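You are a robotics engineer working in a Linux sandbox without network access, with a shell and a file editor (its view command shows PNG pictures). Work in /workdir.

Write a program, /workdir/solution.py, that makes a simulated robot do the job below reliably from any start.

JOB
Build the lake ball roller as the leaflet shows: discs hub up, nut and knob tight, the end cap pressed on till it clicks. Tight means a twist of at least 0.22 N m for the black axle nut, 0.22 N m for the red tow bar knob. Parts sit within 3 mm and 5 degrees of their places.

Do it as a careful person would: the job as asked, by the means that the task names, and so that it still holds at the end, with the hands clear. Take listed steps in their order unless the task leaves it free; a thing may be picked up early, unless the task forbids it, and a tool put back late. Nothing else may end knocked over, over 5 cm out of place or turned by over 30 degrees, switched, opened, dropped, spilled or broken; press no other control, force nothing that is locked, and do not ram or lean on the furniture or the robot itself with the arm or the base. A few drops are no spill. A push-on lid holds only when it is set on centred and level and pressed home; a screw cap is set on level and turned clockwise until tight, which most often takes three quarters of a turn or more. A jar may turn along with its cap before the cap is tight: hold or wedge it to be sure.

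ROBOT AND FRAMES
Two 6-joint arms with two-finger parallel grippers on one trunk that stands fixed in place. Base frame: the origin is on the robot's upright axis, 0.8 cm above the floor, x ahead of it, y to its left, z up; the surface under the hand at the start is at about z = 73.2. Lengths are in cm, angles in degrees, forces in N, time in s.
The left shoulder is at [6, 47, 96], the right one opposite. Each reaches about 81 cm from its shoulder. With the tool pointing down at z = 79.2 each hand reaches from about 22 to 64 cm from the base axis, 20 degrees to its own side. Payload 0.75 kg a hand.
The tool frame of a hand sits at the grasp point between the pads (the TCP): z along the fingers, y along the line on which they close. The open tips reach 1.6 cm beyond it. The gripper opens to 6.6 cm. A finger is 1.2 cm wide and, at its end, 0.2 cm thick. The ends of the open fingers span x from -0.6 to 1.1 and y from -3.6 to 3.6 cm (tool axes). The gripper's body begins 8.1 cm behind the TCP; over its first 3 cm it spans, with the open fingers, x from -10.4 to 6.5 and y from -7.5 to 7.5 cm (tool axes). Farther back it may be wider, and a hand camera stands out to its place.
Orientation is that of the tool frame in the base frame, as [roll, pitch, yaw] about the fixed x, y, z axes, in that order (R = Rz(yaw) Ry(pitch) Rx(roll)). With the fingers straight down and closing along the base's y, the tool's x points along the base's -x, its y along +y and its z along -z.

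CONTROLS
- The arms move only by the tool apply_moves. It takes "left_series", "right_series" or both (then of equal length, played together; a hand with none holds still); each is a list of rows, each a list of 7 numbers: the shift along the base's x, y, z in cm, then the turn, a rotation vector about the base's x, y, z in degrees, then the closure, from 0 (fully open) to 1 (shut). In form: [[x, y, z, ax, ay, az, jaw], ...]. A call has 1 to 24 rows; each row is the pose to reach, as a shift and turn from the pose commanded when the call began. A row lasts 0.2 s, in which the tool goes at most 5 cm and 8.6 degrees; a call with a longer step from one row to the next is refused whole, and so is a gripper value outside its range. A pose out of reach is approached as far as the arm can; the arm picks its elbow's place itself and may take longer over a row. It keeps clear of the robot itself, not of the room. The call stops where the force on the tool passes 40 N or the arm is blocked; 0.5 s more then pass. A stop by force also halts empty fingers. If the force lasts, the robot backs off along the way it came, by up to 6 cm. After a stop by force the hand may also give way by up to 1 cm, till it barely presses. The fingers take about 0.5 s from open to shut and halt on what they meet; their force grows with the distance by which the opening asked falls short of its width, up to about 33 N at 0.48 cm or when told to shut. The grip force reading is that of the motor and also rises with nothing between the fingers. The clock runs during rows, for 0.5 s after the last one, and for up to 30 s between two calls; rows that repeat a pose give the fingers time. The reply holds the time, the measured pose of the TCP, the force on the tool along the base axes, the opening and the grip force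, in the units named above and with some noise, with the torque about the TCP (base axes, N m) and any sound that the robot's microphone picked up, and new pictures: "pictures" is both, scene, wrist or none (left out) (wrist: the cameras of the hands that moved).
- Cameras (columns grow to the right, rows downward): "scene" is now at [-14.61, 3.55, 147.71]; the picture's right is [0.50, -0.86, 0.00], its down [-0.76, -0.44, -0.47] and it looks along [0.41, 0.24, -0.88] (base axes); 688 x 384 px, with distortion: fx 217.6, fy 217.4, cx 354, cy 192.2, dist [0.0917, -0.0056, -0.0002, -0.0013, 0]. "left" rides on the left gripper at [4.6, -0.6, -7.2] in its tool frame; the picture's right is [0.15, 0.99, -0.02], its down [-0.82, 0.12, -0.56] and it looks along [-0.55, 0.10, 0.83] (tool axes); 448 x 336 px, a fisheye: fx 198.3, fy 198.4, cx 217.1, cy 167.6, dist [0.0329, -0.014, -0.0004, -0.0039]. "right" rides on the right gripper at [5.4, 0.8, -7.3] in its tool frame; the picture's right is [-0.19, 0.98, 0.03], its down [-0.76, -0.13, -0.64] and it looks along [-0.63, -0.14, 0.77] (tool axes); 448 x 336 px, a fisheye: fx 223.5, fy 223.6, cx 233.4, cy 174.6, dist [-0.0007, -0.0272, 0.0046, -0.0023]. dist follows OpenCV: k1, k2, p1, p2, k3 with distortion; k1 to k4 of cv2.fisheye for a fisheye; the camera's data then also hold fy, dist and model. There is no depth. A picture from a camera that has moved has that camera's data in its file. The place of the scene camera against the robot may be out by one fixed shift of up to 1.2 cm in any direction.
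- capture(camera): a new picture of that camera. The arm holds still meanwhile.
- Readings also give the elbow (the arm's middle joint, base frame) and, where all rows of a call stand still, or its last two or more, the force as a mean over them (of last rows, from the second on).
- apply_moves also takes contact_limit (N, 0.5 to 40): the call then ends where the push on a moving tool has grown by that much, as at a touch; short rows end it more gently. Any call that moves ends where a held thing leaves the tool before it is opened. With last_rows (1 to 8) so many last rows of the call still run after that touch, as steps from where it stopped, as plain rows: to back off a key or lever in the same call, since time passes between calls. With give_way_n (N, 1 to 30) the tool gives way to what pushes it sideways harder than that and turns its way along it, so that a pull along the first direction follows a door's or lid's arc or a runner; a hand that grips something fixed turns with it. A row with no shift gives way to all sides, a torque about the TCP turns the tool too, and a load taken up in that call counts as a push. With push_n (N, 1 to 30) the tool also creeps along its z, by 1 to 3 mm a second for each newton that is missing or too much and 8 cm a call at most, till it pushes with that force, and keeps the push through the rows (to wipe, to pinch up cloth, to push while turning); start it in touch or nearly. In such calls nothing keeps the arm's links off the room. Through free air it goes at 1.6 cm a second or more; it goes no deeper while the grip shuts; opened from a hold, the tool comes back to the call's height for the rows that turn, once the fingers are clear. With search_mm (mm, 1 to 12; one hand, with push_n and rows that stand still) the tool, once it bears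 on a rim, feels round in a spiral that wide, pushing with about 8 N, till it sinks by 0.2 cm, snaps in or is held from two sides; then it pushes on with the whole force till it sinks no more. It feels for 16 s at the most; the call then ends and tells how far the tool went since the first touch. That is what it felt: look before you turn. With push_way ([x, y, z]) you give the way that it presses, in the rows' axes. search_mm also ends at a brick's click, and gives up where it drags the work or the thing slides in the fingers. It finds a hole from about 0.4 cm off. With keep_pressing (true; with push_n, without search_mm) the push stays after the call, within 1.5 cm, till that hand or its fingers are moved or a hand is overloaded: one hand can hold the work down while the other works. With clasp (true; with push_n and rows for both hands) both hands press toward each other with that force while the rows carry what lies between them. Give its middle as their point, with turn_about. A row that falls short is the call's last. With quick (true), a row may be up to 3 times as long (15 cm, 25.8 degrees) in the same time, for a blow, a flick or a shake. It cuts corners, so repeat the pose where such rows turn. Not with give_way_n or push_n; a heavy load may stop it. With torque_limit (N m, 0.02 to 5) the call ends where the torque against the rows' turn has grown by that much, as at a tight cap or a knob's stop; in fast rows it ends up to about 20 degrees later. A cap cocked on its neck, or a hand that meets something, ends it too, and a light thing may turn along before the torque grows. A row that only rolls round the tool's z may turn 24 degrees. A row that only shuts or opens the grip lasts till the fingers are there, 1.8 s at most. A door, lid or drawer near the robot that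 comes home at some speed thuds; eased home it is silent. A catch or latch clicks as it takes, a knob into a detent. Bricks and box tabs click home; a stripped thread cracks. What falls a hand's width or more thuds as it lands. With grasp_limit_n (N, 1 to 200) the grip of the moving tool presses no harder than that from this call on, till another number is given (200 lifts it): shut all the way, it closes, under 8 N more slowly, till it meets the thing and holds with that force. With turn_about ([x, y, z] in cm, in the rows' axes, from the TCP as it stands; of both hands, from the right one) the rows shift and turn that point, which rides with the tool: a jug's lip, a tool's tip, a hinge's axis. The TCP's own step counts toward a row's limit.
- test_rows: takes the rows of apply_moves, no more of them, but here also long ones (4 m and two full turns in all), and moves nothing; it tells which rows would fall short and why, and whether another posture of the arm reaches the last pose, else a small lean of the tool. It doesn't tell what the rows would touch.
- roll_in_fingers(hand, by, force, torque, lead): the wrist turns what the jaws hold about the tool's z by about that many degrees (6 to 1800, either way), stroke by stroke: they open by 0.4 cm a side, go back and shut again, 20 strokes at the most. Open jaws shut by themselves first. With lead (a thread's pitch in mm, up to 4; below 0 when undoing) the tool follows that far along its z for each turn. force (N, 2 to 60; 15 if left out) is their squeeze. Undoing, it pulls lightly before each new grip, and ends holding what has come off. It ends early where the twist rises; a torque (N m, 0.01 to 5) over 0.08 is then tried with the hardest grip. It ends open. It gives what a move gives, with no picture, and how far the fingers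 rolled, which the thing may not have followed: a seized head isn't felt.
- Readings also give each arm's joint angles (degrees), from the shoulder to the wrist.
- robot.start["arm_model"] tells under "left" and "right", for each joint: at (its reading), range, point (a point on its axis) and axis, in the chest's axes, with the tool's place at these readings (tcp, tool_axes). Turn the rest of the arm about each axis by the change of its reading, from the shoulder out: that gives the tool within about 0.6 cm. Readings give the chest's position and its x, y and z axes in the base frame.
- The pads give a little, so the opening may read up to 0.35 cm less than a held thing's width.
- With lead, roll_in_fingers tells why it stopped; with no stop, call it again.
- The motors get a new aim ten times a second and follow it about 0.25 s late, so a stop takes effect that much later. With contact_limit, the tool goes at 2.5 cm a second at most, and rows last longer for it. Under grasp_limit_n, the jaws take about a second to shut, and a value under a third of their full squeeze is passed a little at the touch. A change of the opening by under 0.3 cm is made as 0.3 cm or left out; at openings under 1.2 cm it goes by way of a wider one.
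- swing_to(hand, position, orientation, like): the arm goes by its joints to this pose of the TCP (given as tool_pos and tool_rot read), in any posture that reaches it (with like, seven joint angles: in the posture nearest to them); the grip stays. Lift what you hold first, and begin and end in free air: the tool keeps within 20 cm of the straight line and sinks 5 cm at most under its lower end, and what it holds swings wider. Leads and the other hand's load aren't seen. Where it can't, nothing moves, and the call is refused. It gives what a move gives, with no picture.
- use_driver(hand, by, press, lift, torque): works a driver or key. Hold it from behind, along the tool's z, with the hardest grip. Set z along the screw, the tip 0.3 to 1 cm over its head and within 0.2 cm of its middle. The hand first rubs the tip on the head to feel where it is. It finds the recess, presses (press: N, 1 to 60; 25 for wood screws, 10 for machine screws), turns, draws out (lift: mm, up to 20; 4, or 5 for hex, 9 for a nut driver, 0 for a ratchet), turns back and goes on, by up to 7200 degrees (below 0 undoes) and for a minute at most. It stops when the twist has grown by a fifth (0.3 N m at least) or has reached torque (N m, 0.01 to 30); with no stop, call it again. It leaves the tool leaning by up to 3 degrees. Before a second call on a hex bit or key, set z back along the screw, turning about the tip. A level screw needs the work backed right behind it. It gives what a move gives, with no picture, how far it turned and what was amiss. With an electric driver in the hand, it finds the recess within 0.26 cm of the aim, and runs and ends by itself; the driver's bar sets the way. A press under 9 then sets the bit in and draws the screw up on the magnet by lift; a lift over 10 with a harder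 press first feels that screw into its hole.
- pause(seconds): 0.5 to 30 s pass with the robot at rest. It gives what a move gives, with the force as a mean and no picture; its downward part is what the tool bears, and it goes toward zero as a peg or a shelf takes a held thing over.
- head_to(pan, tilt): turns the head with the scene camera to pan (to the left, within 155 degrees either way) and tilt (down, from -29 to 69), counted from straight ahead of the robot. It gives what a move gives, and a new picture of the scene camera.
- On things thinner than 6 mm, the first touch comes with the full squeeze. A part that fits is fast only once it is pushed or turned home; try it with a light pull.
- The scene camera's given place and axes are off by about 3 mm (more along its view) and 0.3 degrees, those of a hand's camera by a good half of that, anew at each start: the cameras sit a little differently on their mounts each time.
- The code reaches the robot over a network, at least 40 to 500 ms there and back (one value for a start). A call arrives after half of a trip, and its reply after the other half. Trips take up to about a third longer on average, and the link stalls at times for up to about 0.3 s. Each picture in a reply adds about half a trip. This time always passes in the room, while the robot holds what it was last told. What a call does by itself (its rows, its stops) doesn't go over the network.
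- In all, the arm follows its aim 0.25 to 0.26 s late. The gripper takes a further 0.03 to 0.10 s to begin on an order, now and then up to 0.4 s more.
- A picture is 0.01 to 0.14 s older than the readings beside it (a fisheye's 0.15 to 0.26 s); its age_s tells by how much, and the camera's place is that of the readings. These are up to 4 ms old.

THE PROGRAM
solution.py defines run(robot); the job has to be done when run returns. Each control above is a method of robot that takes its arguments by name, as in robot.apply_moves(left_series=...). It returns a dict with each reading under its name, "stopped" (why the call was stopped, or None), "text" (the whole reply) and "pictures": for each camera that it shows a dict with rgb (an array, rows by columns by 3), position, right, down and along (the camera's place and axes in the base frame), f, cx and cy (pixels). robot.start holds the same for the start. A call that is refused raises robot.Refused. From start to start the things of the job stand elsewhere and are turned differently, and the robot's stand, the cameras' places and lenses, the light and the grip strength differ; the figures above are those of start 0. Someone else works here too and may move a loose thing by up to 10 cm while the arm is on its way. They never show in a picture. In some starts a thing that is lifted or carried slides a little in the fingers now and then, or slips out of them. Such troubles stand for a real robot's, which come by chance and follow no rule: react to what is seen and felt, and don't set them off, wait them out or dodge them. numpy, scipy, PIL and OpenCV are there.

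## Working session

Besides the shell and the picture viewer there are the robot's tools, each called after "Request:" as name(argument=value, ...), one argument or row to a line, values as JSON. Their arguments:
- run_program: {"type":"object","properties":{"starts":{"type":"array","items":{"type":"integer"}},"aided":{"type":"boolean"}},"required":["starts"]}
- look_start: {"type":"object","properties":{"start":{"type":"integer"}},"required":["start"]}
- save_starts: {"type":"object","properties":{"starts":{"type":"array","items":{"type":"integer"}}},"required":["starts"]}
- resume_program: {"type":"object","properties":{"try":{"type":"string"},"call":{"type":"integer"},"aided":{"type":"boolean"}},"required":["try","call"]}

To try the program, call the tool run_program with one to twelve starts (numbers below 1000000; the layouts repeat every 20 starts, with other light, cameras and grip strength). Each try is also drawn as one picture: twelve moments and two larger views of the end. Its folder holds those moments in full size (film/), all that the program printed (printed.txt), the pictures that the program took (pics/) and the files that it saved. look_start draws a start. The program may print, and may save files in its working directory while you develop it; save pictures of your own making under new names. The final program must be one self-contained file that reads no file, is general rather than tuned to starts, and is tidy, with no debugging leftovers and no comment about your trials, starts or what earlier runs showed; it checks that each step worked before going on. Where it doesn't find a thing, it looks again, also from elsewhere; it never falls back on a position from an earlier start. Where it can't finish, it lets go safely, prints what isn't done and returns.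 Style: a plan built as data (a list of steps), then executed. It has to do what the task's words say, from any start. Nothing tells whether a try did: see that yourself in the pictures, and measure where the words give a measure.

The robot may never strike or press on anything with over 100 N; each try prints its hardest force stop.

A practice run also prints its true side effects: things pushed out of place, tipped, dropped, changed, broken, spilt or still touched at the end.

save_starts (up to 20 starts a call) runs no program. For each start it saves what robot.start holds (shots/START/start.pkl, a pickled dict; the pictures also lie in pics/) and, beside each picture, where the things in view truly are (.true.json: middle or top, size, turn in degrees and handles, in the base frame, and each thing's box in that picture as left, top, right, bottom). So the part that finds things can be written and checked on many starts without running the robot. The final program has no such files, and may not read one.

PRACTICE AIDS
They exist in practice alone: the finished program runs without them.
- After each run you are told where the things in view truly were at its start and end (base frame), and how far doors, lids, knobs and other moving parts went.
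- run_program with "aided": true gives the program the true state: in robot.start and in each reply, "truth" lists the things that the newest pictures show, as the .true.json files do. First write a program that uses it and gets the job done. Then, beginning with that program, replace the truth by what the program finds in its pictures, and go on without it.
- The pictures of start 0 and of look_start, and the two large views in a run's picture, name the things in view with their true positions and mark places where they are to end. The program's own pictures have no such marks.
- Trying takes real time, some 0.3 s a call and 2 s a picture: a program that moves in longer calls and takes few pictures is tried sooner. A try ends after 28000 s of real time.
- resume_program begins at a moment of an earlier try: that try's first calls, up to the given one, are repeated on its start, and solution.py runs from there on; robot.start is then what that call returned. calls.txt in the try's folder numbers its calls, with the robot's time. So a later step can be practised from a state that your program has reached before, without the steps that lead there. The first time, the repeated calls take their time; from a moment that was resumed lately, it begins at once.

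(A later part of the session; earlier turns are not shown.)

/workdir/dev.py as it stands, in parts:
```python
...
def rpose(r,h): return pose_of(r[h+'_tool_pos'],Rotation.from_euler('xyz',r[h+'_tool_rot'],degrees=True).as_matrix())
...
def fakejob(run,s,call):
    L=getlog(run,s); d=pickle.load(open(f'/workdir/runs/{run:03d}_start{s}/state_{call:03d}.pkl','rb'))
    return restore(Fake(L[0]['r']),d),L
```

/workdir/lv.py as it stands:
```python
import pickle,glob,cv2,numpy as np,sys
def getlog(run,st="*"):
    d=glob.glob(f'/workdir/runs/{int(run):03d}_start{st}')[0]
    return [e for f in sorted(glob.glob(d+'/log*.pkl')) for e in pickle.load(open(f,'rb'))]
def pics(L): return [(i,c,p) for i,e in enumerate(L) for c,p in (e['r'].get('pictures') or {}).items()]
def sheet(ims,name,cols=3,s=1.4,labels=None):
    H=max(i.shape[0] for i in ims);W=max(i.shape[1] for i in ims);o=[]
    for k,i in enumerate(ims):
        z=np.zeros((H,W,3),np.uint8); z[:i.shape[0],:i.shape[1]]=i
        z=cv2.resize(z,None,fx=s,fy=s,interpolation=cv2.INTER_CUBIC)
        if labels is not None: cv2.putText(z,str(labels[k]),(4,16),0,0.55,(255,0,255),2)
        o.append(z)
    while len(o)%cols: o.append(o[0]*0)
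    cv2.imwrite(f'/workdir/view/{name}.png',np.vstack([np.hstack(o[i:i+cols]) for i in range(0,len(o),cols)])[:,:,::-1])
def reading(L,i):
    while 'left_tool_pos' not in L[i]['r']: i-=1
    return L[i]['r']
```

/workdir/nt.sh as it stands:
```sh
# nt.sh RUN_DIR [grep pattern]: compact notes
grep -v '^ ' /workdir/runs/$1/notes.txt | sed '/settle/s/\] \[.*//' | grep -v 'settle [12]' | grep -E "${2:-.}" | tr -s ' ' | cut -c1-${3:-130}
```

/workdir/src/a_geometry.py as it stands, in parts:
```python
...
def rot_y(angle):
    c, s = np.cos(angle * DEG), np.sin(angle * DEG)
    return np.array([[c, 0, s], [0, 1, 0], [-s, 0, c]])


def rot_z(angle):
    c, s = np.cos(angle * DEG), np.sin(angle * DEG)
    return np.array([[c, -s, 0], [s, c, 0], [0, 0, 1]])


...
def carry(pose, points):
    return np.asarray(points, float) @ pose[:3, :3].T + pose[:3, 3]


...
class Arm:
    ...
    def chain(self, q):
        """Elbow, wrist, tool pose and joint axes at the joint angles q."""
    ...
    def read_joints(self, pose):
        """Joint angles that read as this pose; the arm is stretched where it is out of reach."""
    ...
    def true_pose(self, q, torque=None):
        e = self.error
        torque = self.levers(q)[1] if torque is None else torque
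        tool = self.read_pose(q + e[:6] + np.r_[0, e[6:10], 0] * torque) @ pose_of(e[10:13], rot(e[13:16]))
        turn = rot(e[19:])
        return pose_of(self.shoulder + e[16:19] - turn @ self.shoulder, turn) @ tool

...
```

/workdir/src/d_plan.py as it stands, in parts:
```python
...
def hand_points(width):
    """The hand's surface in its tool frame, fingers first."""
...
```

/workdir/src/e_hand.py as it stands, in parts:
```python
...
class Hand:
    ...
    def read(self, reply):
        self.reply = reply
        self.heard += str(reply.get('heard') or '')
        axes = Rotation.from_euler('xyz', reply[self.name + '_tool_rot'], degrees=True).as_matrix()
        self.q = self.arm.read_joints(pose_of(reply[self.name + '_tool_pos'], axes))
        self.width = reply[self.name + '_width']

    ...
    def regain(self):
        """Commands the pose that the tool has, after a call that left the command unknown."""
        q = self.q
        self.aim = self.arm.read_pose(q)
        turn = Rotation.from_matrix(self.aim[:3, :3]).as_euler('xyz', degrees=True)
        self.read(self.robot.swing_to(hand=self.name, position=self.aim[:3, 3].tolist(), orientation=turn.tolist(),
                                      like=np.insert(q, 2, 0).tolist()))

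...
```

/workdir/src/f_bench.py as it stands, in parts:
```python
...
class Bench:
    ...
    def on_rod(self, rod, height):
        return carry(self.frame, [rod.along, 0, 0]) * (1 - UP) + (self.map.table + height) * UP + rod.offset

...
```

```bash
cd /workdir && ls runs/022_start45 | head -40; sh nt.sh 022_start45 . 170 | head -70
```

```text
calls.txt
film
film.png
log00.pkl
log01.pkl
log02.pkl
log03.pkl
notes.txt
pics
printed.txt
solution.py
state_002.pkl
state_024.pkl
state_054.pkl
state_080.pkl
state_163.pkl
state_220.pkl
state_246.pkl
state_281.pkl
state_302.pkl
state_347.pkl
state_363.pkl
2 ===== survey
24 ===== make room
24 pick left orange disc [58.04 19.76] [ 79.28 342. 35. 1.56 0. ]
25 inspect orange disc [57.18 19.8 73.57] 0.15
25 pick left white bush [63.21 3.57] [265.1 126. -50. 2.04 0. ]
28 inspect white bush [63.18 3.67 73.65] 0.99
29 down [-0.09 -0.21 -0.03]
30 grip 2.64
35 put [54. 36.5 73.55] [53.85 36.52 73.46] [ 56.45 233.65 2.09]
37 pick left orange disc [64.37 20.41] [516.98 204. -40. 0.43 0. ]
39 inspect orange disc [64.34 20.31 73.64] 0.97
40 down [-0.02 0.18 -0.26]
41 settle 0 [-0.29 0.04 -0.2 
44 grip 2.94
47 STOP stopped in row 7 (left hand): the force on the tool passed its limit at 76 N (the readings are from after the stop); the commanded pose is now the measured one
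47 TROUBLE the left arm was stopped on its way: stopped in row 7 (left hand): the force on the tool passed its limit at 76 N (the readings are from after the stop); the c
48 STOP stopped in row 4 (left hand): the force on the tool passed its limit at 40 N (the readings are from after the stop); the commanded pose is now the measured one
48 TROUBLE the left arm was stopped on its way: stopped in row 4 (left hand): the force on the tool passed its limit at 40 N (the readings are from after the stop); the c
49 STOP stopped in row 4 (left hand): the force on the tool passed its limit at 40 N (the readings are from after the stop); the commanded pose is now the measured one
49 TROUBLE the left arm was stopped on its way: stopped in row 4 (left hand): the force on the tool passed its limit at 40 N (the readings are from after the stop); the c
52 put [33. -1. 73.55] [33.23 -1.51 75.89] [ 42.89 167.35 1.99]
54 ===== thread white bush (axle)
54 approach [ 6.91 350. 18.9 ]
56 tip axle [-0.21 0.04 0. ] 0.78
56 pick left white bush [37.59 19.41] [21.85 96. 35. 2.26 0. ]
58 inspect white bush [37.64 19.4 73.54] 1.00
59 down [ 0.12 -0.55 0.28]
60 settle 0 [-0.03 -0.15 0.82
62 grip 2.51
62 inspect white bush [37.83 19.37 73.6 ] 0.89
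63 approach [ 6.89 350. 18.9 ]
65 regard [0.04 0.02 0.02] 0.80 0.00
67 settle 0 [ 0.17 -0.11 0.31
70 past 26.60 0 [-0.12 0.12 -1.54] [-0.9 2.1 0.6]
71 regard [-0.04 -0.04 -0.04] 0.70 -0.03
71 tip axle [ 0.01 0.04 -0. ] 1.00
72 settle 0 [ 0.15 -0.05 0.36
75 settle 3 [-0.01 -0.05 0.02
76 past 22.50 0 [-0.08 0.02 -1. ] [ 1.9 -1.4 3.2]
79 tip axle [ 0.1 -0. 0. ] 0.81
80 shows white bush 0.75 0.90
80 ===== thread orange disc (axle)
80 pick left orange disc [33.23 -1.51] [ 24.46 233.15 35. 2.31 0. ]
83 inspect orange disc [34.31 -1.75 73.54] 0.10
85 pick right orange disc [ 68.9 -16.19] [198.17 372. 35. 4.11 0. ]
87 inspect orange disc [ 68.89 -16.2 73.61] 1.00
88 down [0.11 0.06 0.12]
89 grip 2.88
89 inspect orange disc [ 68.89 -16.15 73.68] 0.91
92 regard [-0.03 -0.01 0.11] 0.95 0.00
93 put [39. 5. 73.55] [39.16 5.3 73.73] [184.24 8.15 2.39]
97 pick left orange disc [39.16 5.3 ] [ 33.05 361.8 35. 2.76 0. ]
100 inspect orange disc [39.27 5.3 73.56] 1.00
101 down [-0.29 -0.29 0.42]
102 settle 0 [-0.14 -0.43 0.5 
105 grip 3.01
105 inspect orange disc [39.34 5. 73.6 ] 0.99
106 approach [ 6.91 350. 18.5 ]
107 regard [-0.02 0.05 0.02] 0.91 0.00
109 settle 0 [ 0.17 -0.07 -0.9 
111 past 26.60 0 [-0.03 0.02 -0.24] [ 9.3 -9.1 1.7]
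112 regard [ 0.03 -0.02 0.04] 0.79 0.00
112 tip axle [-0.11 0.01 0. ] 1.00
113 settle 0 [ 0.03 0.12 -0.84
116 settle 3 [0.2 0.09 0.14
117 past 22.50 0 [0.33 0.01 0.65] [ 3.8 -2.9 18.4]
118 regard [-0.09 0.02 0.02] 0.57 -0.13
119 settle 0 [ 0.6 -0.86 3.36
122 STOP stopped in row 4 (left hand): the force on the tool passed its limit at 49 N (the readings are from after the stop); the commanded pose is now the measured one
122 TROUBLE the left arm was stopped: stopped in row 4 (left hand): the force on the tool passed its limit at 49 N (the readings are from after the stop); the commanded p
```

```bash
cd /workdir && cat > /tmp/a.py <<'E'
from dev import *
L=getlog(22,45)
for i in range(37,55):
    e=L[i]; r=e['r']
    q=np.delete(r['left_joint angles'],2) if 'left_joint angles' in r else None
    t=[t for t in r.get('truth',[]) if 'orange' in t['name']]
    print(i,e['name'],len(e['k'].get('left_series',[])),r.get('left_tool_pos'),r.get('left_tool_rot'),q,r.get('left_force'),r.get('left_width'),[(x['centre'],x['tilt']) for x in t])
P=[(i,c,p) for i,c,p in pics(L) if 24<=i<=58]
sheet([p['rgb'] for i,c,p in P],'a',3,1.2,[f'{i}{c}' for i,c,p in P])
E
rm -f view/a.png; PYTHONPATH=. python3 /tmp/a.py; ls runs/022_start45/film
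```

```text
00_0s.png
01_49s.png
02_88s.png
03_164s.png
04_251s.png
05_401s.png
06_557s.png
07_807s.png
08_954s.png
09_1163s.png
10_1289s.png
11_1476s.pngTraceback (most recent call last):
  File "/tmp/a.py", line 1, in <module>
    from dev import *
  File "/workdir/dev.py", line 2, in <module>
    for f in sorted(glob.glob('/workdir/src/[a-g]_*.py')): exec(compile(open(f).read(),f,'exec'))
                                                           ~~~~^^^^^^^^^^^^^^^^^^^^^^^^^^^^^^^^^^
  File "/workdir/src/a_geometry.py", line 4, in <module>
    import cv2
ModuleNotFoundError: No module named 'cv2'
```

View /workdir/view/a.png

```text
The path /workdir/view/a.png does not exist. Please provide a valid path.
```

```bash
cd /workdir && echo $PYTHONPATH; cp /tmp/a.py tmp_a.py; python3 tmp_a.py
```

```text
37 apply_moves 8 [53.69, 37.05, 81.29] [171.8, 48.8, -134.3] [ 29.9  39.9  94.2 -60.   60.7 117.6] [8.7, -5.5, -5.7] 5.02 [([68.9, -16.0, 74.2], 0), ([64.3, 20.5, 74.2], 0)]
38 apply_moves 24 [61.61, 15.13, 94.6] [-164.3, 24.1, -152.0] [ 33.7  45.2  46.2 -14.   63.5  61.7] [-14.3, 10.0, -2.8] 4.71 [([68.9, -16.0, 74.2], 0), ([64.3, 20.5, 74.2], 0)]
39 apply_moves 21 [64.02, 21.33, 81.6] [174.7, 38.0, -162.6] [ 33.5  56.   54.5 -40.4  55.3  72.3] [3.3, -2.9, 3.1] 4.71 [([68.9, -16.0, 74.2], 0), ([64.3, 20.5, 74.2], 0)]
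40 apply_moves 8 [64.11, 21.53, 75.34] [173.8, 38.1, -162.8] [ 33.5  63.3  52.7 -43.6  51.8  76.9] [-12.5, 9.1, 5.6] 4.71 [([68.9, -16.0, 74.2], 0), ([64.6, 20.4, 74.2], 0)]
41 apply_moves 9 [63.84, 21.39, 75.4] [173.8, 37.9, -162.8] [ 33.7  62.9  53.4 -43.5  51.9  77.2] [-12.7, 7.8, 4.8] 4.71 [([68.9, -16.0, 74.2], 0), ([64.4, 20.4, 74.2], 0)]
42 apply_moves 9 [64.29, 21.12, 75.84] [174.3, 38.2, -162.8] [ 33.7  63.3  51.8 -43.1  52.2  76.2] [-3.7, 2.0, 2.6] 4.71 [([68.9, -16.0, 74.2], 0), ([64.4, 20.4, 74.2], 0)]
43 apply_moves 9 [64.2, 21.21, 75.7] [174.1, 38.1, -163.0] [ 33.7  63.2  52.2 -43.2  52.   76.3] [-4.9, 3.4, 4.3] 4.71 [([68.9, -16.0, 74.2], 0), ([64.4, 20.4, 74.2], 0)]
44 apply_moves 3 [64.28, 21.19, 75.7] [174.3, 38.4, -162.9] [ 33.6  63.2  52.3 -43.5  51.7  76.7] [-10.3, 7.2, 5.0] 2.94 [([68.9, -16.0, 74.2], 0), ([64.4, 20.5, 74.2], 0)]
45 apply_moves 8 [64.01, 21.49, 80.96] [174.0, 37.6, -162.7] [ 33.5  56.9  53.9 -40.5  55.7  72.3] [6.7, -3.2, -5.2] 2.94 [([68.9, -16.0, 74.2], 0), ([64.2, 20.9, 79.5], 0)]
46 apply_moves 24 [60.7, 8.94, 94.16] [-155.5, 49.2, -143.1] [ 45.7  47.1  54.4 -52.5  52.5  94.9] [26.4, -6.1, -7.4] 2.94 [([68.9, -16.0, 74.2], 0), ([61.1, 7.8, 93.0], 24)]
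47 apply_moves 24 [59.39, 5.96, 96.75] [-141.3, 47.5, -132.5] [ 48.4  45.   55.9 -57.2  49.3 105.9] [-4.0, -0.8, 0.6] 2.94 [([68.9, -16.0, 74.2], 0), ([59.8, 4.5, 95.8], 33)]
48 apply_moves 24 [59.23, 5.86, 96.58] [-142.6, 47.5, -134.2] [ 48.5  45.   56.  -56.2  49.1 104.4] [2.7, -0.4, -2.5] 2.94 [([68.9, -16.0, 74.2], 0), ([59.6, 4.4, 95.6], 32)]
49 apply_moves 24 [59.13, 5.76, 96.61] [-143.0, 47.7, -135.1] [ 48.5  44.8  56.3 -56.1  48.8 103.8] [2.6, -1.1, -1.1] 2.94 [([68.9, -16.0, 74.2], 0), ([59.5, 4.3, 95.6], 32)]
50 apply_moves 24 [35.0, -1.47, 93.7] [174.7, 41.9, 162.8] [ 71.2  31.3  78.3 -45.   56.9  77. ] [0.3, -1.4, 3.4] 2.88 [([68.9, -16.0, 74.2], 0), ([35.7, -2.7, 92.6], 93)]
51 apply_moves 8 [33.81, -0.08, 82.58] [175.6, 39.8, 162.0] [ 71.2  38.1  89.  -53.1  44.1  91.5] [1.2, -3.0, 2.9] 2.88 [([68.9, -16.0, 74.2], 0), ([34.3, -1.4, 81.2], 90)]
52 apply_moves 9 [33.8, -0.38, 78.29] [175.8, 41.6, 161.6] [ 71.7  43.6  89.3 -61.1  41.  100.8] [-5.7, 10.7, 22.3] 2.85 [([68.9, -16.0, 74.2], 0), ([34.3, -1.8, 77.6], 123)]
53 apply_moves 3 [33.33, 0.31, 75.92] [174.3, 39.5, 160.6] [ 71.6  45.9  89.4 -60.3  40.3 100.6] [-1.0, -2.3, 2.6] 5.36 [([68.9, -16.0, 74.2], 0), ([36.7, -1.6, 74.8], 159)]
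54 apply_moves 9 [33.87, -0.98, 84.47] [178.1, 40.9, 163.1] [ 71.3  36.5  88.1 -52.6  44.   90.6] [0.5, -1.4, -5.1] 5.36 [([68.9, -16.0, 74.2], 0), ([35.5, -1.8, 74.2], 180)]
```

View /workdir/view/a.png

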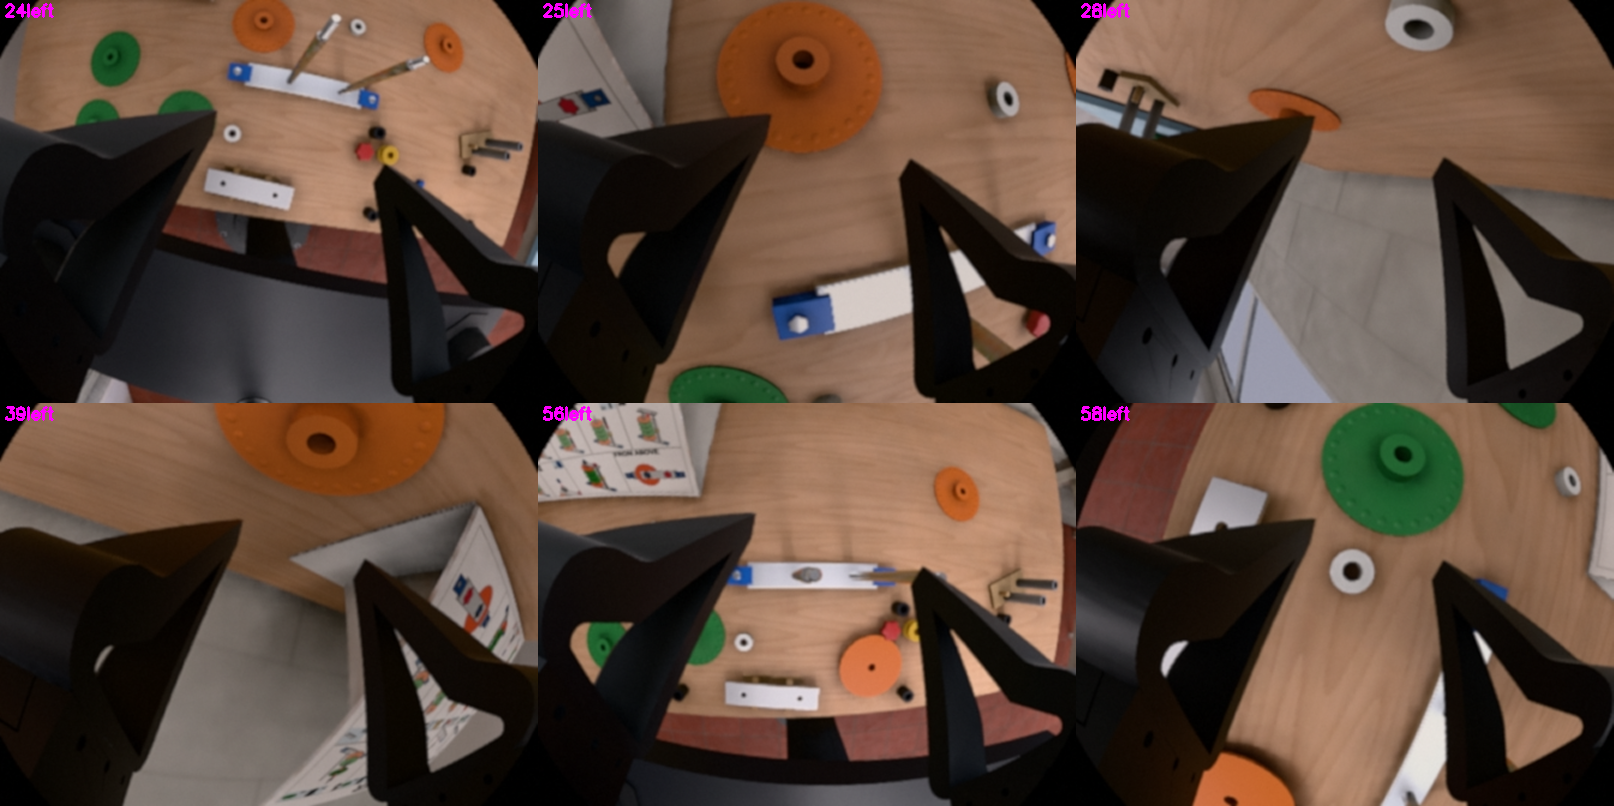

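```bash
cd /workdir && cat > tmp_a.py <<'E'
from dev import *
job,L=fakejob(22,45,54)
arm=job.left.arm
print('rods',[job.on_rod(r,r.top) for r in job.rods.values()],'walls',[np.round(w,1) for w in job.walls[:3]])
print(arm.error)
def info(q):
    tool=arm.true_pose(q); el,wr=arm.chain(q+arm.error[:6])[:2]
    out=[]
    for r in job.rods.values():
        pts=np.array([job.on_rod(r,h) for h in np.arange(5,r.top+.01,.1)])
        fore=np.linspace(el,wr,61); d=np.linalg.norm(fore[:,None]-pts,axis=2); k=np.unravel_index(d.argmin(),d.shape)
        loc=carry(np.linalg.inv(tool),pts); hp=hand_points(3); d2=np.linalg.norm(hp[:,None]-loc,axis=2); k2=np.unravel_index(d2.argmin(),d2.shape)
        # rod tip in the wrist frame (roll frame)
        qq=q+arm.error[:6]; roll=rot_z(arm.sense*qq[0])@rot_y(qq[1]+qq[2])@rot_z(arm.sense*qq[3])
        out.append(f'{r.name}: fore {d.min():.1f} at {30-k[0]*.5:.1f} before wrist; rollframe {np.round((pts[k[1]]-wr)@roll,1)}; hand {d2.min():.1f} tool {np.round(loc[k2[1]],1)}')
    return ' | '.join(out)
for i in range(45,51):
    r=L[i]['r']; q=arm.read_joints(rpose(r,'left')); print(i,info(q))
    print('   ',[l for l in r['text'].split('\n') if not l.startswith(('left_', 'right_', 'chest', 'head', 'time'))])
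E
python3 tmp_a.py; grep -n "" runs/022_start45/calls.txt | sed -n 44,54p | cut -c1-150
```

```text
rods [array([ 49.1 ,  12.4 , 100.15]), array([50.16,  3.16, 98.35])] walls [array([117.4,  -3. ,   1. ,   0. ,  20. ,   4. ,   0. , 102.5]), array([116.4,   5. ,   1. ,   0. ,  20. ,   4. ,   0. , 102.5]), array([115.4,  13. ,   1. ,   0. ,  20. ,   4. ,   0. , 102.5])]
[ 0.51 -0.25  0.2  -1.28 -1.36  0.86 -0.01 -0.09  0.    0.34 -0.13 -0.08  0.06 -0.11 -0.01 -5.36 -0.38 -0.19 -0.16  0.15  0.14 -0.03]
45 axle: fore 4.6 at 1.5 before wrist; rollframe [-3.1 -3.4 -1.4]; hand 4.8 tool [ 10.9  -1.2 -13.5] | tow bar: fore 12.6 at 0.0 before wrist; rollframe [-9.  -7.6  4.5]; hand 10.5 tool [ 13.  -10.1 -15.4]
    ["left joints allow a turn about the tool's z of: [240.0, -100.0]"]
46 axle: fore 9.4 at 0.0 before wrist; rollframe [ 9.4 -0.6  0.6]; hand 0.2 tool [ 3.5  7.7 -8.9] | tow bar: fore 10.5 at 0.0 before wrist; rollframe [ 5.  -4.2  8.3]; hand 0.6 tool [  5.   -2.  -10.4]
    ["left joints allow a turn about the tool's z of: [270.0, -70.0]"]
47 axle: fore 12.2 at 0.0 before wrist; rollframe [12.1 -1.1  1. ]; hand 0.2 tool [ -1.9   7.6 -10. ] | tow bar: fore 12.5 at 0.0 before wrist; rollframe [ 7.8 -4.1  8.8]; hand 0.3 tool [ 5.1  1.3 -7.3]
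    ["left joints allow a turn about the tool's z of: [280.0, -70.0]", 'stops so far: 1, the hardest at 76 N', 'stopped in row 7 (left hand): the force on the tool passed its limit at 76 N (the readings are from after the stop); the commanded pose is now the measured one']
48 axle: fore 12.2 at 0.0 before wrist; rollframe [12.2 -0.9  1. ]; hand 0.2 tool [ -2.    7.5 -10. ] | tow bar: fore 12.5 at 0.0 before wrist; rollframe [ 7.9 -3.9  8.9]; hand 0.3 tool [ 5.   1.2 -7.2]
    ["left joints allow a turn about the tool's z of: [280.0, -70.0]", 'stops so far: 2, the hardest at 76 N', 'stopped in row 4 (left hand): the force on the tool passed its limit at 40 N (the readings are from after the stop); the commanded pose is now the measured one']
49 axle: fore 12.3 at 0.0 before wrist; rollframe [12.2 -0.8  1.1]; hand 0.3 tool [ -1.9   7.6 -10. ] | tow bar: fore 12.6 at 0.0 before wrist; rollframe [ 8.  -3.9  9. ]; hand 0.3 tool [ 4.9  1.1 -7.1]
    ["left joints allow a turn about the tool's z of: [280.0, -70.0]", 'stops so far: 3, the hardest at 76 N', 'stopped in row 4 (left hand): the force on the tool passed its limit at 40 N (the readings are from after the stop); the commanded pose is now the measured one']
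50 axle: fore 31.3 at 0.0 before wrist; rollframe [27.8 14.4  0.5]; hand 17.4 tool [-12.7  17.4   3.4] | tow bar: fore 30.7 at 0.0 before wrist; rollframe [25.5 14.1  9.7]; hand 14.8 tool [-9.7  8.6 10.5]
    ["left joints allow a turn about the tool's z of: [250.0, -90.0]", 'stops so far: 3, the hardest at 76 N']
44:44 170.2 s apply_moves
45:45 172.4 s apply_moves
46:46 179.3 s apply_moves
47:47 181.3 s apply_moves
48:48 183.0 s apply_moves
49:49 184.6 s apply_moves
50:50 190.4 s apply_moves
51:51 192.6 s apply_moves
52:52 195.0 s apply_moves
53:53 196.4 s apply_moves
54:54 198.8 s apply_moves
```

View /workdir/runs/022_start45/film/03_164s.png

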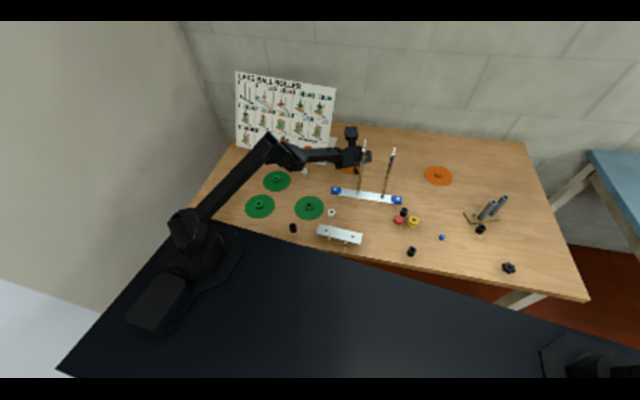

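```bash
cd /workdir && sh nt.sh 022_start60 . 170 | sed -n '/bridge/,$p' | head -60; echo; sh nt.sh 022_start59 'pick|put|TROUBLE|=====' 150 | head -40
```

```text
336 ===== bridge side bar (axle)
336 approach [ 27.85 263.2 22.5 ]
338 tip axle [-0.1 0.1 0. ] 0.94
338 tip tow bar [-0.02 0.05 -0. ] 0.97
338 pick left side bar [38.99 19.47] [ 23.44 114. 35. 2.09 0. ]
340 inspect side bar [39.02 19.45 74.42] 0.98
341 down [ 0.03 -0.14 0.02]
342 grip 3.93
342 inspect side bar [39.05 19.42 74.49] 0.97
343 approach [ 27.64 263.68 22.5 ]
345 regard [ 0.02 0.04 -0.03] 0.95 0.00
347 settle 0 [ 0.01 0.05 -0.43
349 past 26.60 0 [-0.07 0.05 -0.41] [ 6.9 -1.4 -4.1]
350 settle 0 [ 0.07 0.07 -0.46
353 past 24.80 0 [0.05 0. 1.01] [ 0.8 3.4 17. ]
354 regard [-0.27 -0.06 -0.16] 0.47 0.00
355 settle 0 [0.08 0.19 0.21
358 settle 3 [-0.03 0.1 -0.1 
359 past 24.80 1 [-0. 0.08 0.82] [ 1.3 9.2 17.5]
360 regard [-0.14 0.05 -0.53] 0.47 0.00
361 settle 0 [ 0.16 -0.03 0.29
364 settle 3 [-0.08 0.34 -0.1 
365 STOP stopped in row 2 (left hand): the force on the tool changed by as much as was asked; the commanded pose now lies on the row's line, as far along as the tool got
366 past 24.80 2 [-0.04 0.34 0.84] [-1.1 0.6 4.7]
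367 regard [ 0.16 -0.03 -0.46] 0.45 -0.01
368 STOP stopped in row 4 (left hand): the held thing left the tool; the commanded pose is now the measured one
368 TROUBLE the side bar slipped out of the fingers
370 approach [ 27.13 263.68 22.5 ]
371 tip axle [ 0.07 -0.19 0. ] 0.39
371 tip tow bar [-0.09 -0.03 0. ] 0.83
371 pick left side bar [39.82 17.51] [ 29.31 113.97 35. 2.09 0. ]
373 TROUBLE the side bar is out of reach
373 approach [ 27.22 263.16 22.5 ]
375 tip axle [-0.03 -0.01 -0. ] 0.78
375 tip tow bar [0.04 0.01 0. ] 0.81
375 TROUBLE the side bar is out of reach
375 approach [ 27.13 263.59 22.5 ]
376 tip axle [-0.01 -0.05 -0. ] 0.92
376 tip tow bar [-0.03 -0.06 0. ] 0.75
376 TROUBLE the side bar is out of reach

2 ===== survey
23 ===== make room
23 pick left orange disc [62.46 26.12] [ 28.33 282. 35. 2.38 0. ]
34 put [39. 48.5 73.74] [39.13 48.56 73.82] [ 29.64 194.58 3.12]
36 ===== thread white bush (axle)
38 pick left white bush [38.65 -8.98] [ 29.04 264. 35. 2.55 0. ]
57 ===== thread orange disc (axle)
57 pick left orange disc [39.13 48.56] [ 14.98 116.21 35. 3.07 0. ]
78 ===== thread black spacer (axle)
78 pick left black spacer [46.04 2.22] [ 16.85 354. 35. 2.64 0. ]
101 ===== thread green disc (axle)
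101 pick left green disc [52.53 41.37] [ 14.49 420. 35. 2.84 0. ]
119 ===== thread black spacer (axle)
119 pick left black spacer [35.94 0.12] [ 23.09 222. 35. 3.27 0. ]
140 ===== thread green disc (axle)
140 pick left green disc [56.29 61.26] [ 16.77 432. 35. 5.49 0. ]
155 ===== thread black spacer (axle)
157 pick right black spacer [ 45.73 -25.26] [152.14 444. 35. 5.79 0. ]
164 put [37.5 2. 73.64] [37.51 2.09 73.64] [181.54 124.99 2.82]
168 pick left black spacer [37.51 2.09] [ 30.57 227.57 35. 2.92 0. ]
186 ===== thread green disc (axle)
186 pick left green disc [37.25 64.63] [ 17.91 114. 35. 5.49 0. ]
203 ===== thread black spacer (axle)
203 TROUBLE the black spacer is out of reach
204 TROUBLE the black spacer is out of reach
205 TROUBLE the black spacer is out of reach
206 TROUBLE the black spacer is out of reach
```

```bash
cd /workdir && cat > tmp_a.py <<'E'
from dev import *
L=getlog(22,60)
for i in range(345,371):
    e=L[i]; r=e['r']
    t=[t for t in r.get('truth',[]) if 'side' in t['name']]
    print(i,len(e['k'].get('left_series',[])),r.get('left_tool_pos'),r.get('left_tool_rot'),r.get('left_force'),r.get('left_width'),[(x['centre'],x['yaw'],x['tilt']) for x in t])
P=[(i,c,p) for i,c,p in pics(L) if 344<=i<=372]
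sheet([p['rgb'] for i,c,p in P],'a',3,1.2,[f'{i}{c}' for i,c,p in P])
E
rm -f view/a.png; python3 tmp_a.py
```

```text
345 13 [54.27, 25.99, 103.62] [-179.1, -35.9, -95.1] [16.3, -2.8, 1.2] 3.93 [([54.1, 25.1, 102.4], 83.0, 0)]
346 5 [54.22, 26.0, 102.01] [-179.1, -35.9, -94.7] [15.5, -2.3, 1.5] 3.93 [([54.0, 25.1, 100.8], 84.0, 0)]
347 9 [54.19, 25.94, 101.29] [-179.5, -35.8, -94.3] [1.6, -0.1, 2.1] 3.93 [([54.0, 25.1, 100.1], 84.0, 0)]
348 10 [54.22, 25.87, 101.75] [-179.4, -35.8, -94.5] [0.8, -0.1, 2.8] 3.93 [([54.0, 25.0, 100.5], 84.0, 0)]
349 5 [54.12, 25.95, 100.35] [-179.6, -36.0, -94.0] [6.9, -1.4, -4.1] 3.93 [([53.9, 25.0, 99.1], 84.0, 0)]
350 9 [54.26, 25.97, 99.45] [-179.3, -35.8, -94.4] [1.0, -0.6, 1.8] 3.93 [([54.0, 25.1, 98.3], 84.0, 0)]
351 10 [54.08, 25.74, 100.47] [-179.0, -35.8, -94.6] [1.0, -0.8, 6.4] 3.93 [([53.9, 24.9, 99.3], 84.0, 9)]
352 9 [54.2, 25.93, 99.99] [-178.9, -36.8, -94.8] [5.2, 1.7, 13.5] 3.93 [([53.9, 25.0, 98.9], 84.0, 8)]
353 5 [54.22, 25.94, 99.96] [-177.9, -36.8, -95.4] [0.8, 3.4, 17.0] 3.93 [([53.9, 25.0, 98.8], 84.0, 8)]
354 3 [54.19, 25.91, 99.97] [-179.3, -36.0, -94.5] [-11.6, 3.9, 3.7] 3.93 [([54.0, 25.0, 98.8], 84.0, 8)]
355 10 [54.29, 25.83, 100.28] [-179.0, -36.3, -94.3] [4.1, 4.2, 15.0] 3.93 [([54.0, 24.9, 99.1], 84.0, 10)]
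356 9 [54.23, 25.69, 100.09] [-178.9, -35.9, -94.5] [0.9, 3.7, 6.4] 3.93 [([54.0, 24.8, 98.9], 84.0, 13)]
357 9 [54.27, 25.73, 99.96] [-179.1, -36.1, -94.3] [3.5, 5.4, 14.2] 3.93 [([54.0, 24.8, 98.8], 84.0, 14)]
358 9 [54.18, 25.73, 99.97] [-179.2, -36.0, -94.4] [2.8, 6.8, 14.0] 3.93 [([53.9, 24.9, 98.8], 85.0, 14)]
359 4 [54.19, 25.73, 99.94] [-178.3, -36.3, -94.8] [1.3, 9.2, 17.5] 3.93 [([53.9, 24.9, 98.8], 84.0, 14)]
360 3 [54.2, 25.72, 99.96] [-179.1, -35.9, -94.6] [-12.2, 6.5, 2.6] 3.93 [([54.0, 24.9, 98.8], 84.0, 14)]
361 10 [54.45, 25.48, 100.9] [-178.7, -36.4, -94.4] [1.7, 0.7, 6.3] 3.92 [([54.2, 24.4, 99.1], 85.0, 10)]
362 9 [54.22, 25.75, 100.82] [-178.5, -36.4, -94.8] [2.8, 5.5, 16.1] 3.92 [([54.0, 24.7, 99.1], 85.0, 11)]
363 9 [54.49, 25.39, 100.84] [-178.3, -36.8, -94.5] [8.0, 1.5, 15.8] 3.92 [([54.2, 24.3, 99.1], 85.0, 10)]
364 9 [54.21, 25.85, 100.5] [-178.5, -36.2, -94.8] [4.5, 6.1, 15.8] 3.92 [([54.0, 24.9, 98.8], 84.0, 14)]
365 4 [54.24, 25.85, 100.51] [-178.2, -36.1, -95.3] [-1.3, 0.7, 1.2] 3.92 [([54.0, 24.8, 98.8], 84.0, 14)]
366 0 [54.24, 25.85, 100.5] [-178.2, -36.1, -95.3] [-1.1, 0.6, 4.7] 3.92 [([54.0, 24.8, 98.8], 84.0, 14)]
367 3 [54.24, 25.83, 100.51] [-179.5, -36.0, -94.2] [-14.0, 5.2, -1.7] 3.92 [([54.0, 24.8, 98.8], 84.0, 14)]
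368 9 [54.1, 25.99, 101.74] [-179.8, -35.7, -93.7] [-5.3, 0.4, -1.7] 0.0 [([54.0, 24.9, 98.8], 84.0, 15)]
369 3 [54.09, 26.0, 101.74] [-179.8, -35.7, -93.7] [-3.6, 0.2, -1.5] 1.81 [([54.0, 24.9, 98.8], 84.0, 15)]
370 6 [54.17, 25.88, 103.94] [-178.9, -36.0, -94.7] [-10.4, 1.2, -4.9] 1.81 [([54.0, 24.9, 98.8], 84.0, 15)]
```

View /workdir/view/a.png

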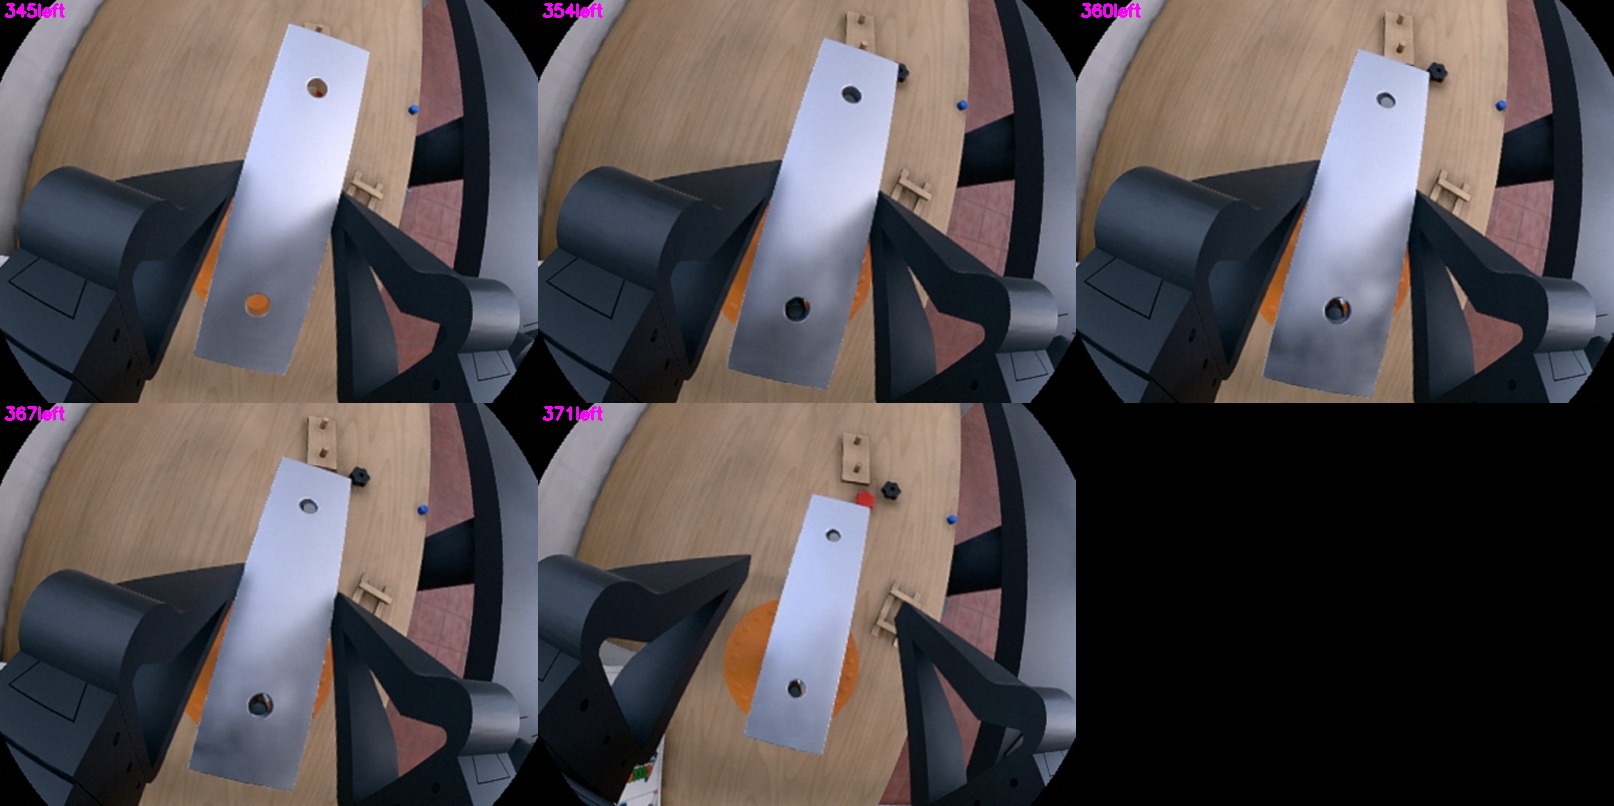

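```bash
cd /workdir
cat > st.py <<'E'
import glob,sys,re,collections
C=collections.defaultdict(list)
for run in sys.argv[1:]:
  for f in sorted(glob.glob(f'runs/{int(run):03d}_start*/notes.txt')):
    step=''; last={}
    for l in open(f):
        w=l.split()
        if len(w)>1 and w[1]=='=====': step=' '.join(w[3:]); n=w[0]
        if len(w)>1 and w[1]=='past': last[(n,step,w[2])]=int(w[3])
    for (n,step,ledge),a in last.items(): C[step,ledge].append(a)
for k,v in sorted(C.items()): print(k,len(v),sorted(x for x in v if x))
E
python3 st.py 22; for s in 43 51 52 53 54 55 56 57 58; do sh nt.sh 022_start$s . 100 | sed -n '/bridge/,/=== screw/p' | grep -E 'past|settle' | tr '\n' ';' | sed 's/\] \[[^;]*//g'; echo; done
```

```text
('black spacer (axle)', '22.50') 46 [1, 1, 1, 3]
('black spacer (axle)', '26.60') 46 []
('green disc (axle)', '22.50') 36 [1, 2]
('green disc (axle)', '26.60') 36 [1]
('grey sleeve (tow bar)', '22.50') 20 [1, 1, 1, 1, 2, 2, 3, 3, 4, 4, 13]
('grey sleeve (tow bar)', '24.80') 20 []
('on black axle nut (axle)', '26.60') 9 [1, 4]
('on blue end cap (axle)', '26.60') 9 [1]
('on red tow bar knob (tow bar)', '24.80') 9 [1, 1, 1, 4, 4, 5]
('orange disc (axle)', '22.50') 22 [1]
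('orange disc (axle)', '26.60') 22 []
('side bar (axle)', '24.80') 10 [2]
('side bar (axle)', '26.60') 10 []
('white bush (axle)', '22.50') 22 []
('white bush (axle)', '26.60') 22 []
('yellow bobbin (tow bar)', '22.50') 10 [2]
('yellow bobbin (tow bar)', '24.80') 10 []
408 settle 0 [-0.08 0.09 -0.28;411 settle 3 [ 0.05 0.09 -0.08;412 past 26.60 0 [ 0.15 -0.05 -0.39;413 settle 0 [-0.01 0.01 -0.29;416 past 24.80 0 [ 0.04 -0.03 0.11;
322 settle 0 [0.07 0.08 0.07;325 past 26.60 0 [-0. 0.03 -0.05;326 past 24.80 0 [0. 0.01 0.12;
342 past 26.60 0 [-0.01 -0. -0.03;343 past 24.80 0 [0.05 0.03 0.02;
315 settle 0 [-0.04 0.09 -0.15;317 past 26.60 0 [0.05 0.01 0.01;318 past 24.80 0 [-0.01 0.04 -0.02;
428 settle 0 [-0.03 -0.02 -0.16;431 past 26.60 0 [ 0.01 0.01 -0.03;432 past 24.80 0 [-0.01 0.08 0. ;
330 settle 0 [0.36 0. 0.14;337 past 26.60 0 [-0.1 0.05 0.08;338 settle 0 [-0.07 0.09 -0.29;341 past 24.80 0 [0. 0.04 0.09;
314 settle 0 [-0.04 0.15 -0.19;317 settle 3 [-0.02 -0.08 0.01;318 past 26.60 0 [ 0.06 -0. -0.04;319 past 24.80 0 [-0.03 -0.05 0.09;
301 settle 0 [-0.03 0.06 -0.04;303 past 26.60 0 [-0. -0.02 0.02;304 past 24.80 0 [ 0.01 -0.04 -0.04;
349 past 26.60 0 [ 0.02 -0.07 -0.08;350 settle 0 [-0.09 0.05 0.06;353 past 24.80 0 [ 0.04 0.08 -0.06;
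```

```bash
cd /workdir && sh nt.sh 022_start54 . 110 | sed -n '/grey sleeve (tow/,/bobbin (tow/p' | grep -v settle | head -24; sh nt.sh 022_start54 'TROUBLE|===.*sleeve' 110
```

```text
268 ===== thread grey sleeve (tow bar)
268 approach [35.5 50. 11.3]
269 tip tow bar [-0.31 0.15 0. ] 0.61
269 pick left grey sleeve [43.25 -8.98] [ 19.28 318. 35. 2.97 0. ]
271 inspect grey sleeve [43.2 -8.99 75.8 ] 0.90
272 down [ 0.07 -0.02 0.19]
273 grip 1.85
273 inspect grey sleeve [43.34 -8.91 75.81] 0.99
274 approach [33.86 50. 11.3 ]
276 regard [-0.01 0.02 0.01] 0.95 0.00
278 past 24.80 0 [-0.01 0.05 0.01] [ 8.2 -10.8 3.4]
279 regard [-0. 0.01 -0.01] 0.96 0.00
280 past 22.50 0 [0.08 0.07 0.63] [ 6.5 -8.7 7.5]
281 regard [-0.02 -0.02 0.01] 0.96 0.00
286 past 22.50 1 [-0.02 -0.08 0.64] [ 6.8 -9.2 7.7]
287 regard [-0.03 -0. 0.01] 0.95 0.00
289 past 22.50 2 [0.39 0.17 0.99] [ 2. -6.4 20.5]
290 regard [-0.07 -0.06 0.03] 0.96 -0.05
292 past 22.50 3 [ 0.05 -0.02 0.63] [ 6.3 -8.3 7.7]
293 regard [-0.03 -0.01 0.02] 0.95 -0.09
297 past 22.50 4 [ 0. -0.01 0.65] [ 4.7 -7.1 9.5]
298 regard [0.05 0.05 0.01] 0.97 -0.09
303 past 22.50 5 [0.18 0.03 0.64] [ 3.2 -6.7 17.4]
304 regard [-0.05 -0.04 -0.06] 0.95 -0.09
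268 ===== thread grey sleeve (tow bar)
361 TROUBLE the grey sleeve does not go on
399 ===== thread grey sleeve (tow bar)
```

```bash
cd /workdir && cat > tmp_a.py <<'E'
from dev import *
ims=[];lab=[]
for s in (43,51,52,53,54,55,56,57,58):
    N=open(f'runs/022_start{s}/notes.txt').read().split('\n'); L=getlog(22,s); step=''
    for l in N:
        w=l.split()
        if len(w)>1 and w[1]=='=====': step=' '.join(w[2:]); first=True
        if 'knob' in step and len(w)>1 and w[1] in('past','tip','regard','on'): print(s,re.sub(' +',' ',l)[:70])
        if 'sleeve' in step and len(w)>1 and w[1]=='regard' and s in (43,52,54) and len([x for x in lab if x.startswith(str(s))])<2: ims.append(L[int(w[0])]['r']['pictures']['left']['rgb']); lab.append(f'{s} {w[0]}')
sheet(ims,'a',3,1.2,lab)
E
rm -f view/a.png; python3 tmp_a.py | grep -v regard
```

```text
43 423 tip tow bar [ 0.15 -0.05 0. ] 0.69
43 453 past 24.80 0 [0.23 0. 0.58] [ 3.4 -4.9 14.1]
43 457 past 24.80 1 [ 0.28 -0.03 0.6 ] [ 2.1 -2.8 11.8]
43 463 past 24.80 2 [0.22 0.03 0.56] [ 1.1 -1.9 11. ]
43 469 past 24.80 3 [ 0.19 -0.09 0.61] [ 0.6 -0.9 11.3]
43 473 past 24.80 4 [0.11 0.01 0.42] [-0.2 -2. 13.4]
43 478 past 24.80 5 [-0.07 -0.12 0.2 ] [ 1.7 -2.7 4.1]
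43 479 on thread [-0.04 -0.05 0.25] [-4.3 0.5 12.9 0.01 0.29 0.11]
43 481 tip tow bar [-0.16 0.32 0. ] 0.00
51 333 tip tow bar [ 0.01 0.3 -0. ] 0.69
51 361 past 24.80 0 [ 0.09 -0.06 0.45] [ 0.9 -2.7 10.7]
51 365 past 24.80 1 [ 0.3 -0.02 0.45] [ 2.5 -2.9 13.5]
51 370 past 24.80 2 [ 0.17 -0.17 0.5 ] [-0.3 -2. 13.6]
51 376 past 24.80 3 [0.31 0.11 0.49] [ 0.4 -1.5 10.3]
51 380 past 24.80 4 [-0.01 -0.17 -0.14] [-0.9 1. 0.3]
51 381 on thread [-0.04 -0.29 0.14] [-0.7 -4.2 10.5 0.25 0.32 0.15]
51 383 tip tow bar [ 0.14 0.15 -0. ] 0.64
52 350 tip tow bar [ 0.11 -0.12 0. ] 0.72
52 377 past 24.80 0 [-0.04 0.01 0.01] [ 0.3 -0.5 3.9]
52 378 on thread [-0.04 0.02 0.14] [-2.5 0.8 9. 0.28 0.33 0.08]
52 380 tip tow bar [-0.08 0.08 0. ] 0.00
53 325 tip tow bar [ 0.04 -0.08 0. ] 0.78
53 336 past 24.80 0 [0.14 0.04 0.46] [-2.5 -0.1 14.7]
53 342 past 24.80 1 [ 0.03 0.1 -0.07] [ 1.5 -1.4 5.1]
53 343 on thread [0.05 0.08 0.25] [-2.9 -0.8 8.3 0.21 0.32 0.18]
53 345 tip tow bar [0.24 0.32 0. ] 0.00
54 439 tip tow bar [-0.07 -0.04 0. ] 0.81
54 450 past 24.80 0 [ 0.01 -0.01 0.04] [ 1.1 -1.3 4.2]
54 451 on thread [ 0.05 -0.01 0.19] [-0.4 -0.2 7.1 0.03 0.25 0.14]
54 453 tip tow bar [0. 0.3 0. ] 0.00
55 347 tip tow bar [-0.01 -0.11 0. ] 0.75
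55 357 past 24.80 0 [0.04 0.09 0.07] [1. 0. 5.3]
55 358 on thread [0.1 0.07 0.16] [-0.7 -0.2 11.3 0.03 0.35 0.12]
55 360 tip tow bar [0.45 0.51 0. ] 0.08
56 325 tip tow bar [-0.11 0.24 0. ] 0.67
56 334 past 24.80 0 [0.24 0.05 0.54] [ 1.1 -2.5 13.3]
56 338 past 24.80 1 [ 0.17 -0.09 0.53] [ 3.3 -2.8 14.3]
56 344 past 24.80 2 [0.16 0.07 0.52] [-0.7 -2. 12.4]
56 349 past 24.80 3 [ 0.23 -0.06 0.66] [ 2.2 -3.9 14.1]
56 354 past 24.80 4 [-0.02 -0.09 0.1 ] [ 1.3 -2.8 4.2]
56 355 on thread [ 0.03 -0.26 0.2 ] [-0.7 -4. 14.4 0.33 0.38 0.17]
56 357 tip tow bar [-0.16 0.16 0. ] 0.00
57 310 tip tow bar [ 0.06 -0.04 0. ] 0.81
57 321 past 24.80 0 [0.15 0.06 0.46] [-0.5 -0.9 14.4]
57 327 past 24.80 1 [ 0.01 0.07 -0.07] [-1.2 -1.1 5.5]
57 328 on thread [0.07 0.06 0.34] [-4. -0.7 13.6 0.14 0.08 0.08]
57 330 tip tow bar [-0.2 -0.02 -0. ] 0.22
58 360 tip tow bar [ 0.05 -0.04 0. ] 0.61
58 367 past 24.80 0 [0.29 0.1 0.58] [ 3.3 -2.3 13.6]
58 372 past 24.80 1 [0.02 0.01 0.11] [ 1.9 -1.5 5.3]
58 373 on thread [0.11 0.03 0.21] [ 1.6 -1.6 12.2 0.17 0.38 0.09]
58 375 tip tow bar [ 0.19 -0.01 0. ] 0.31
```

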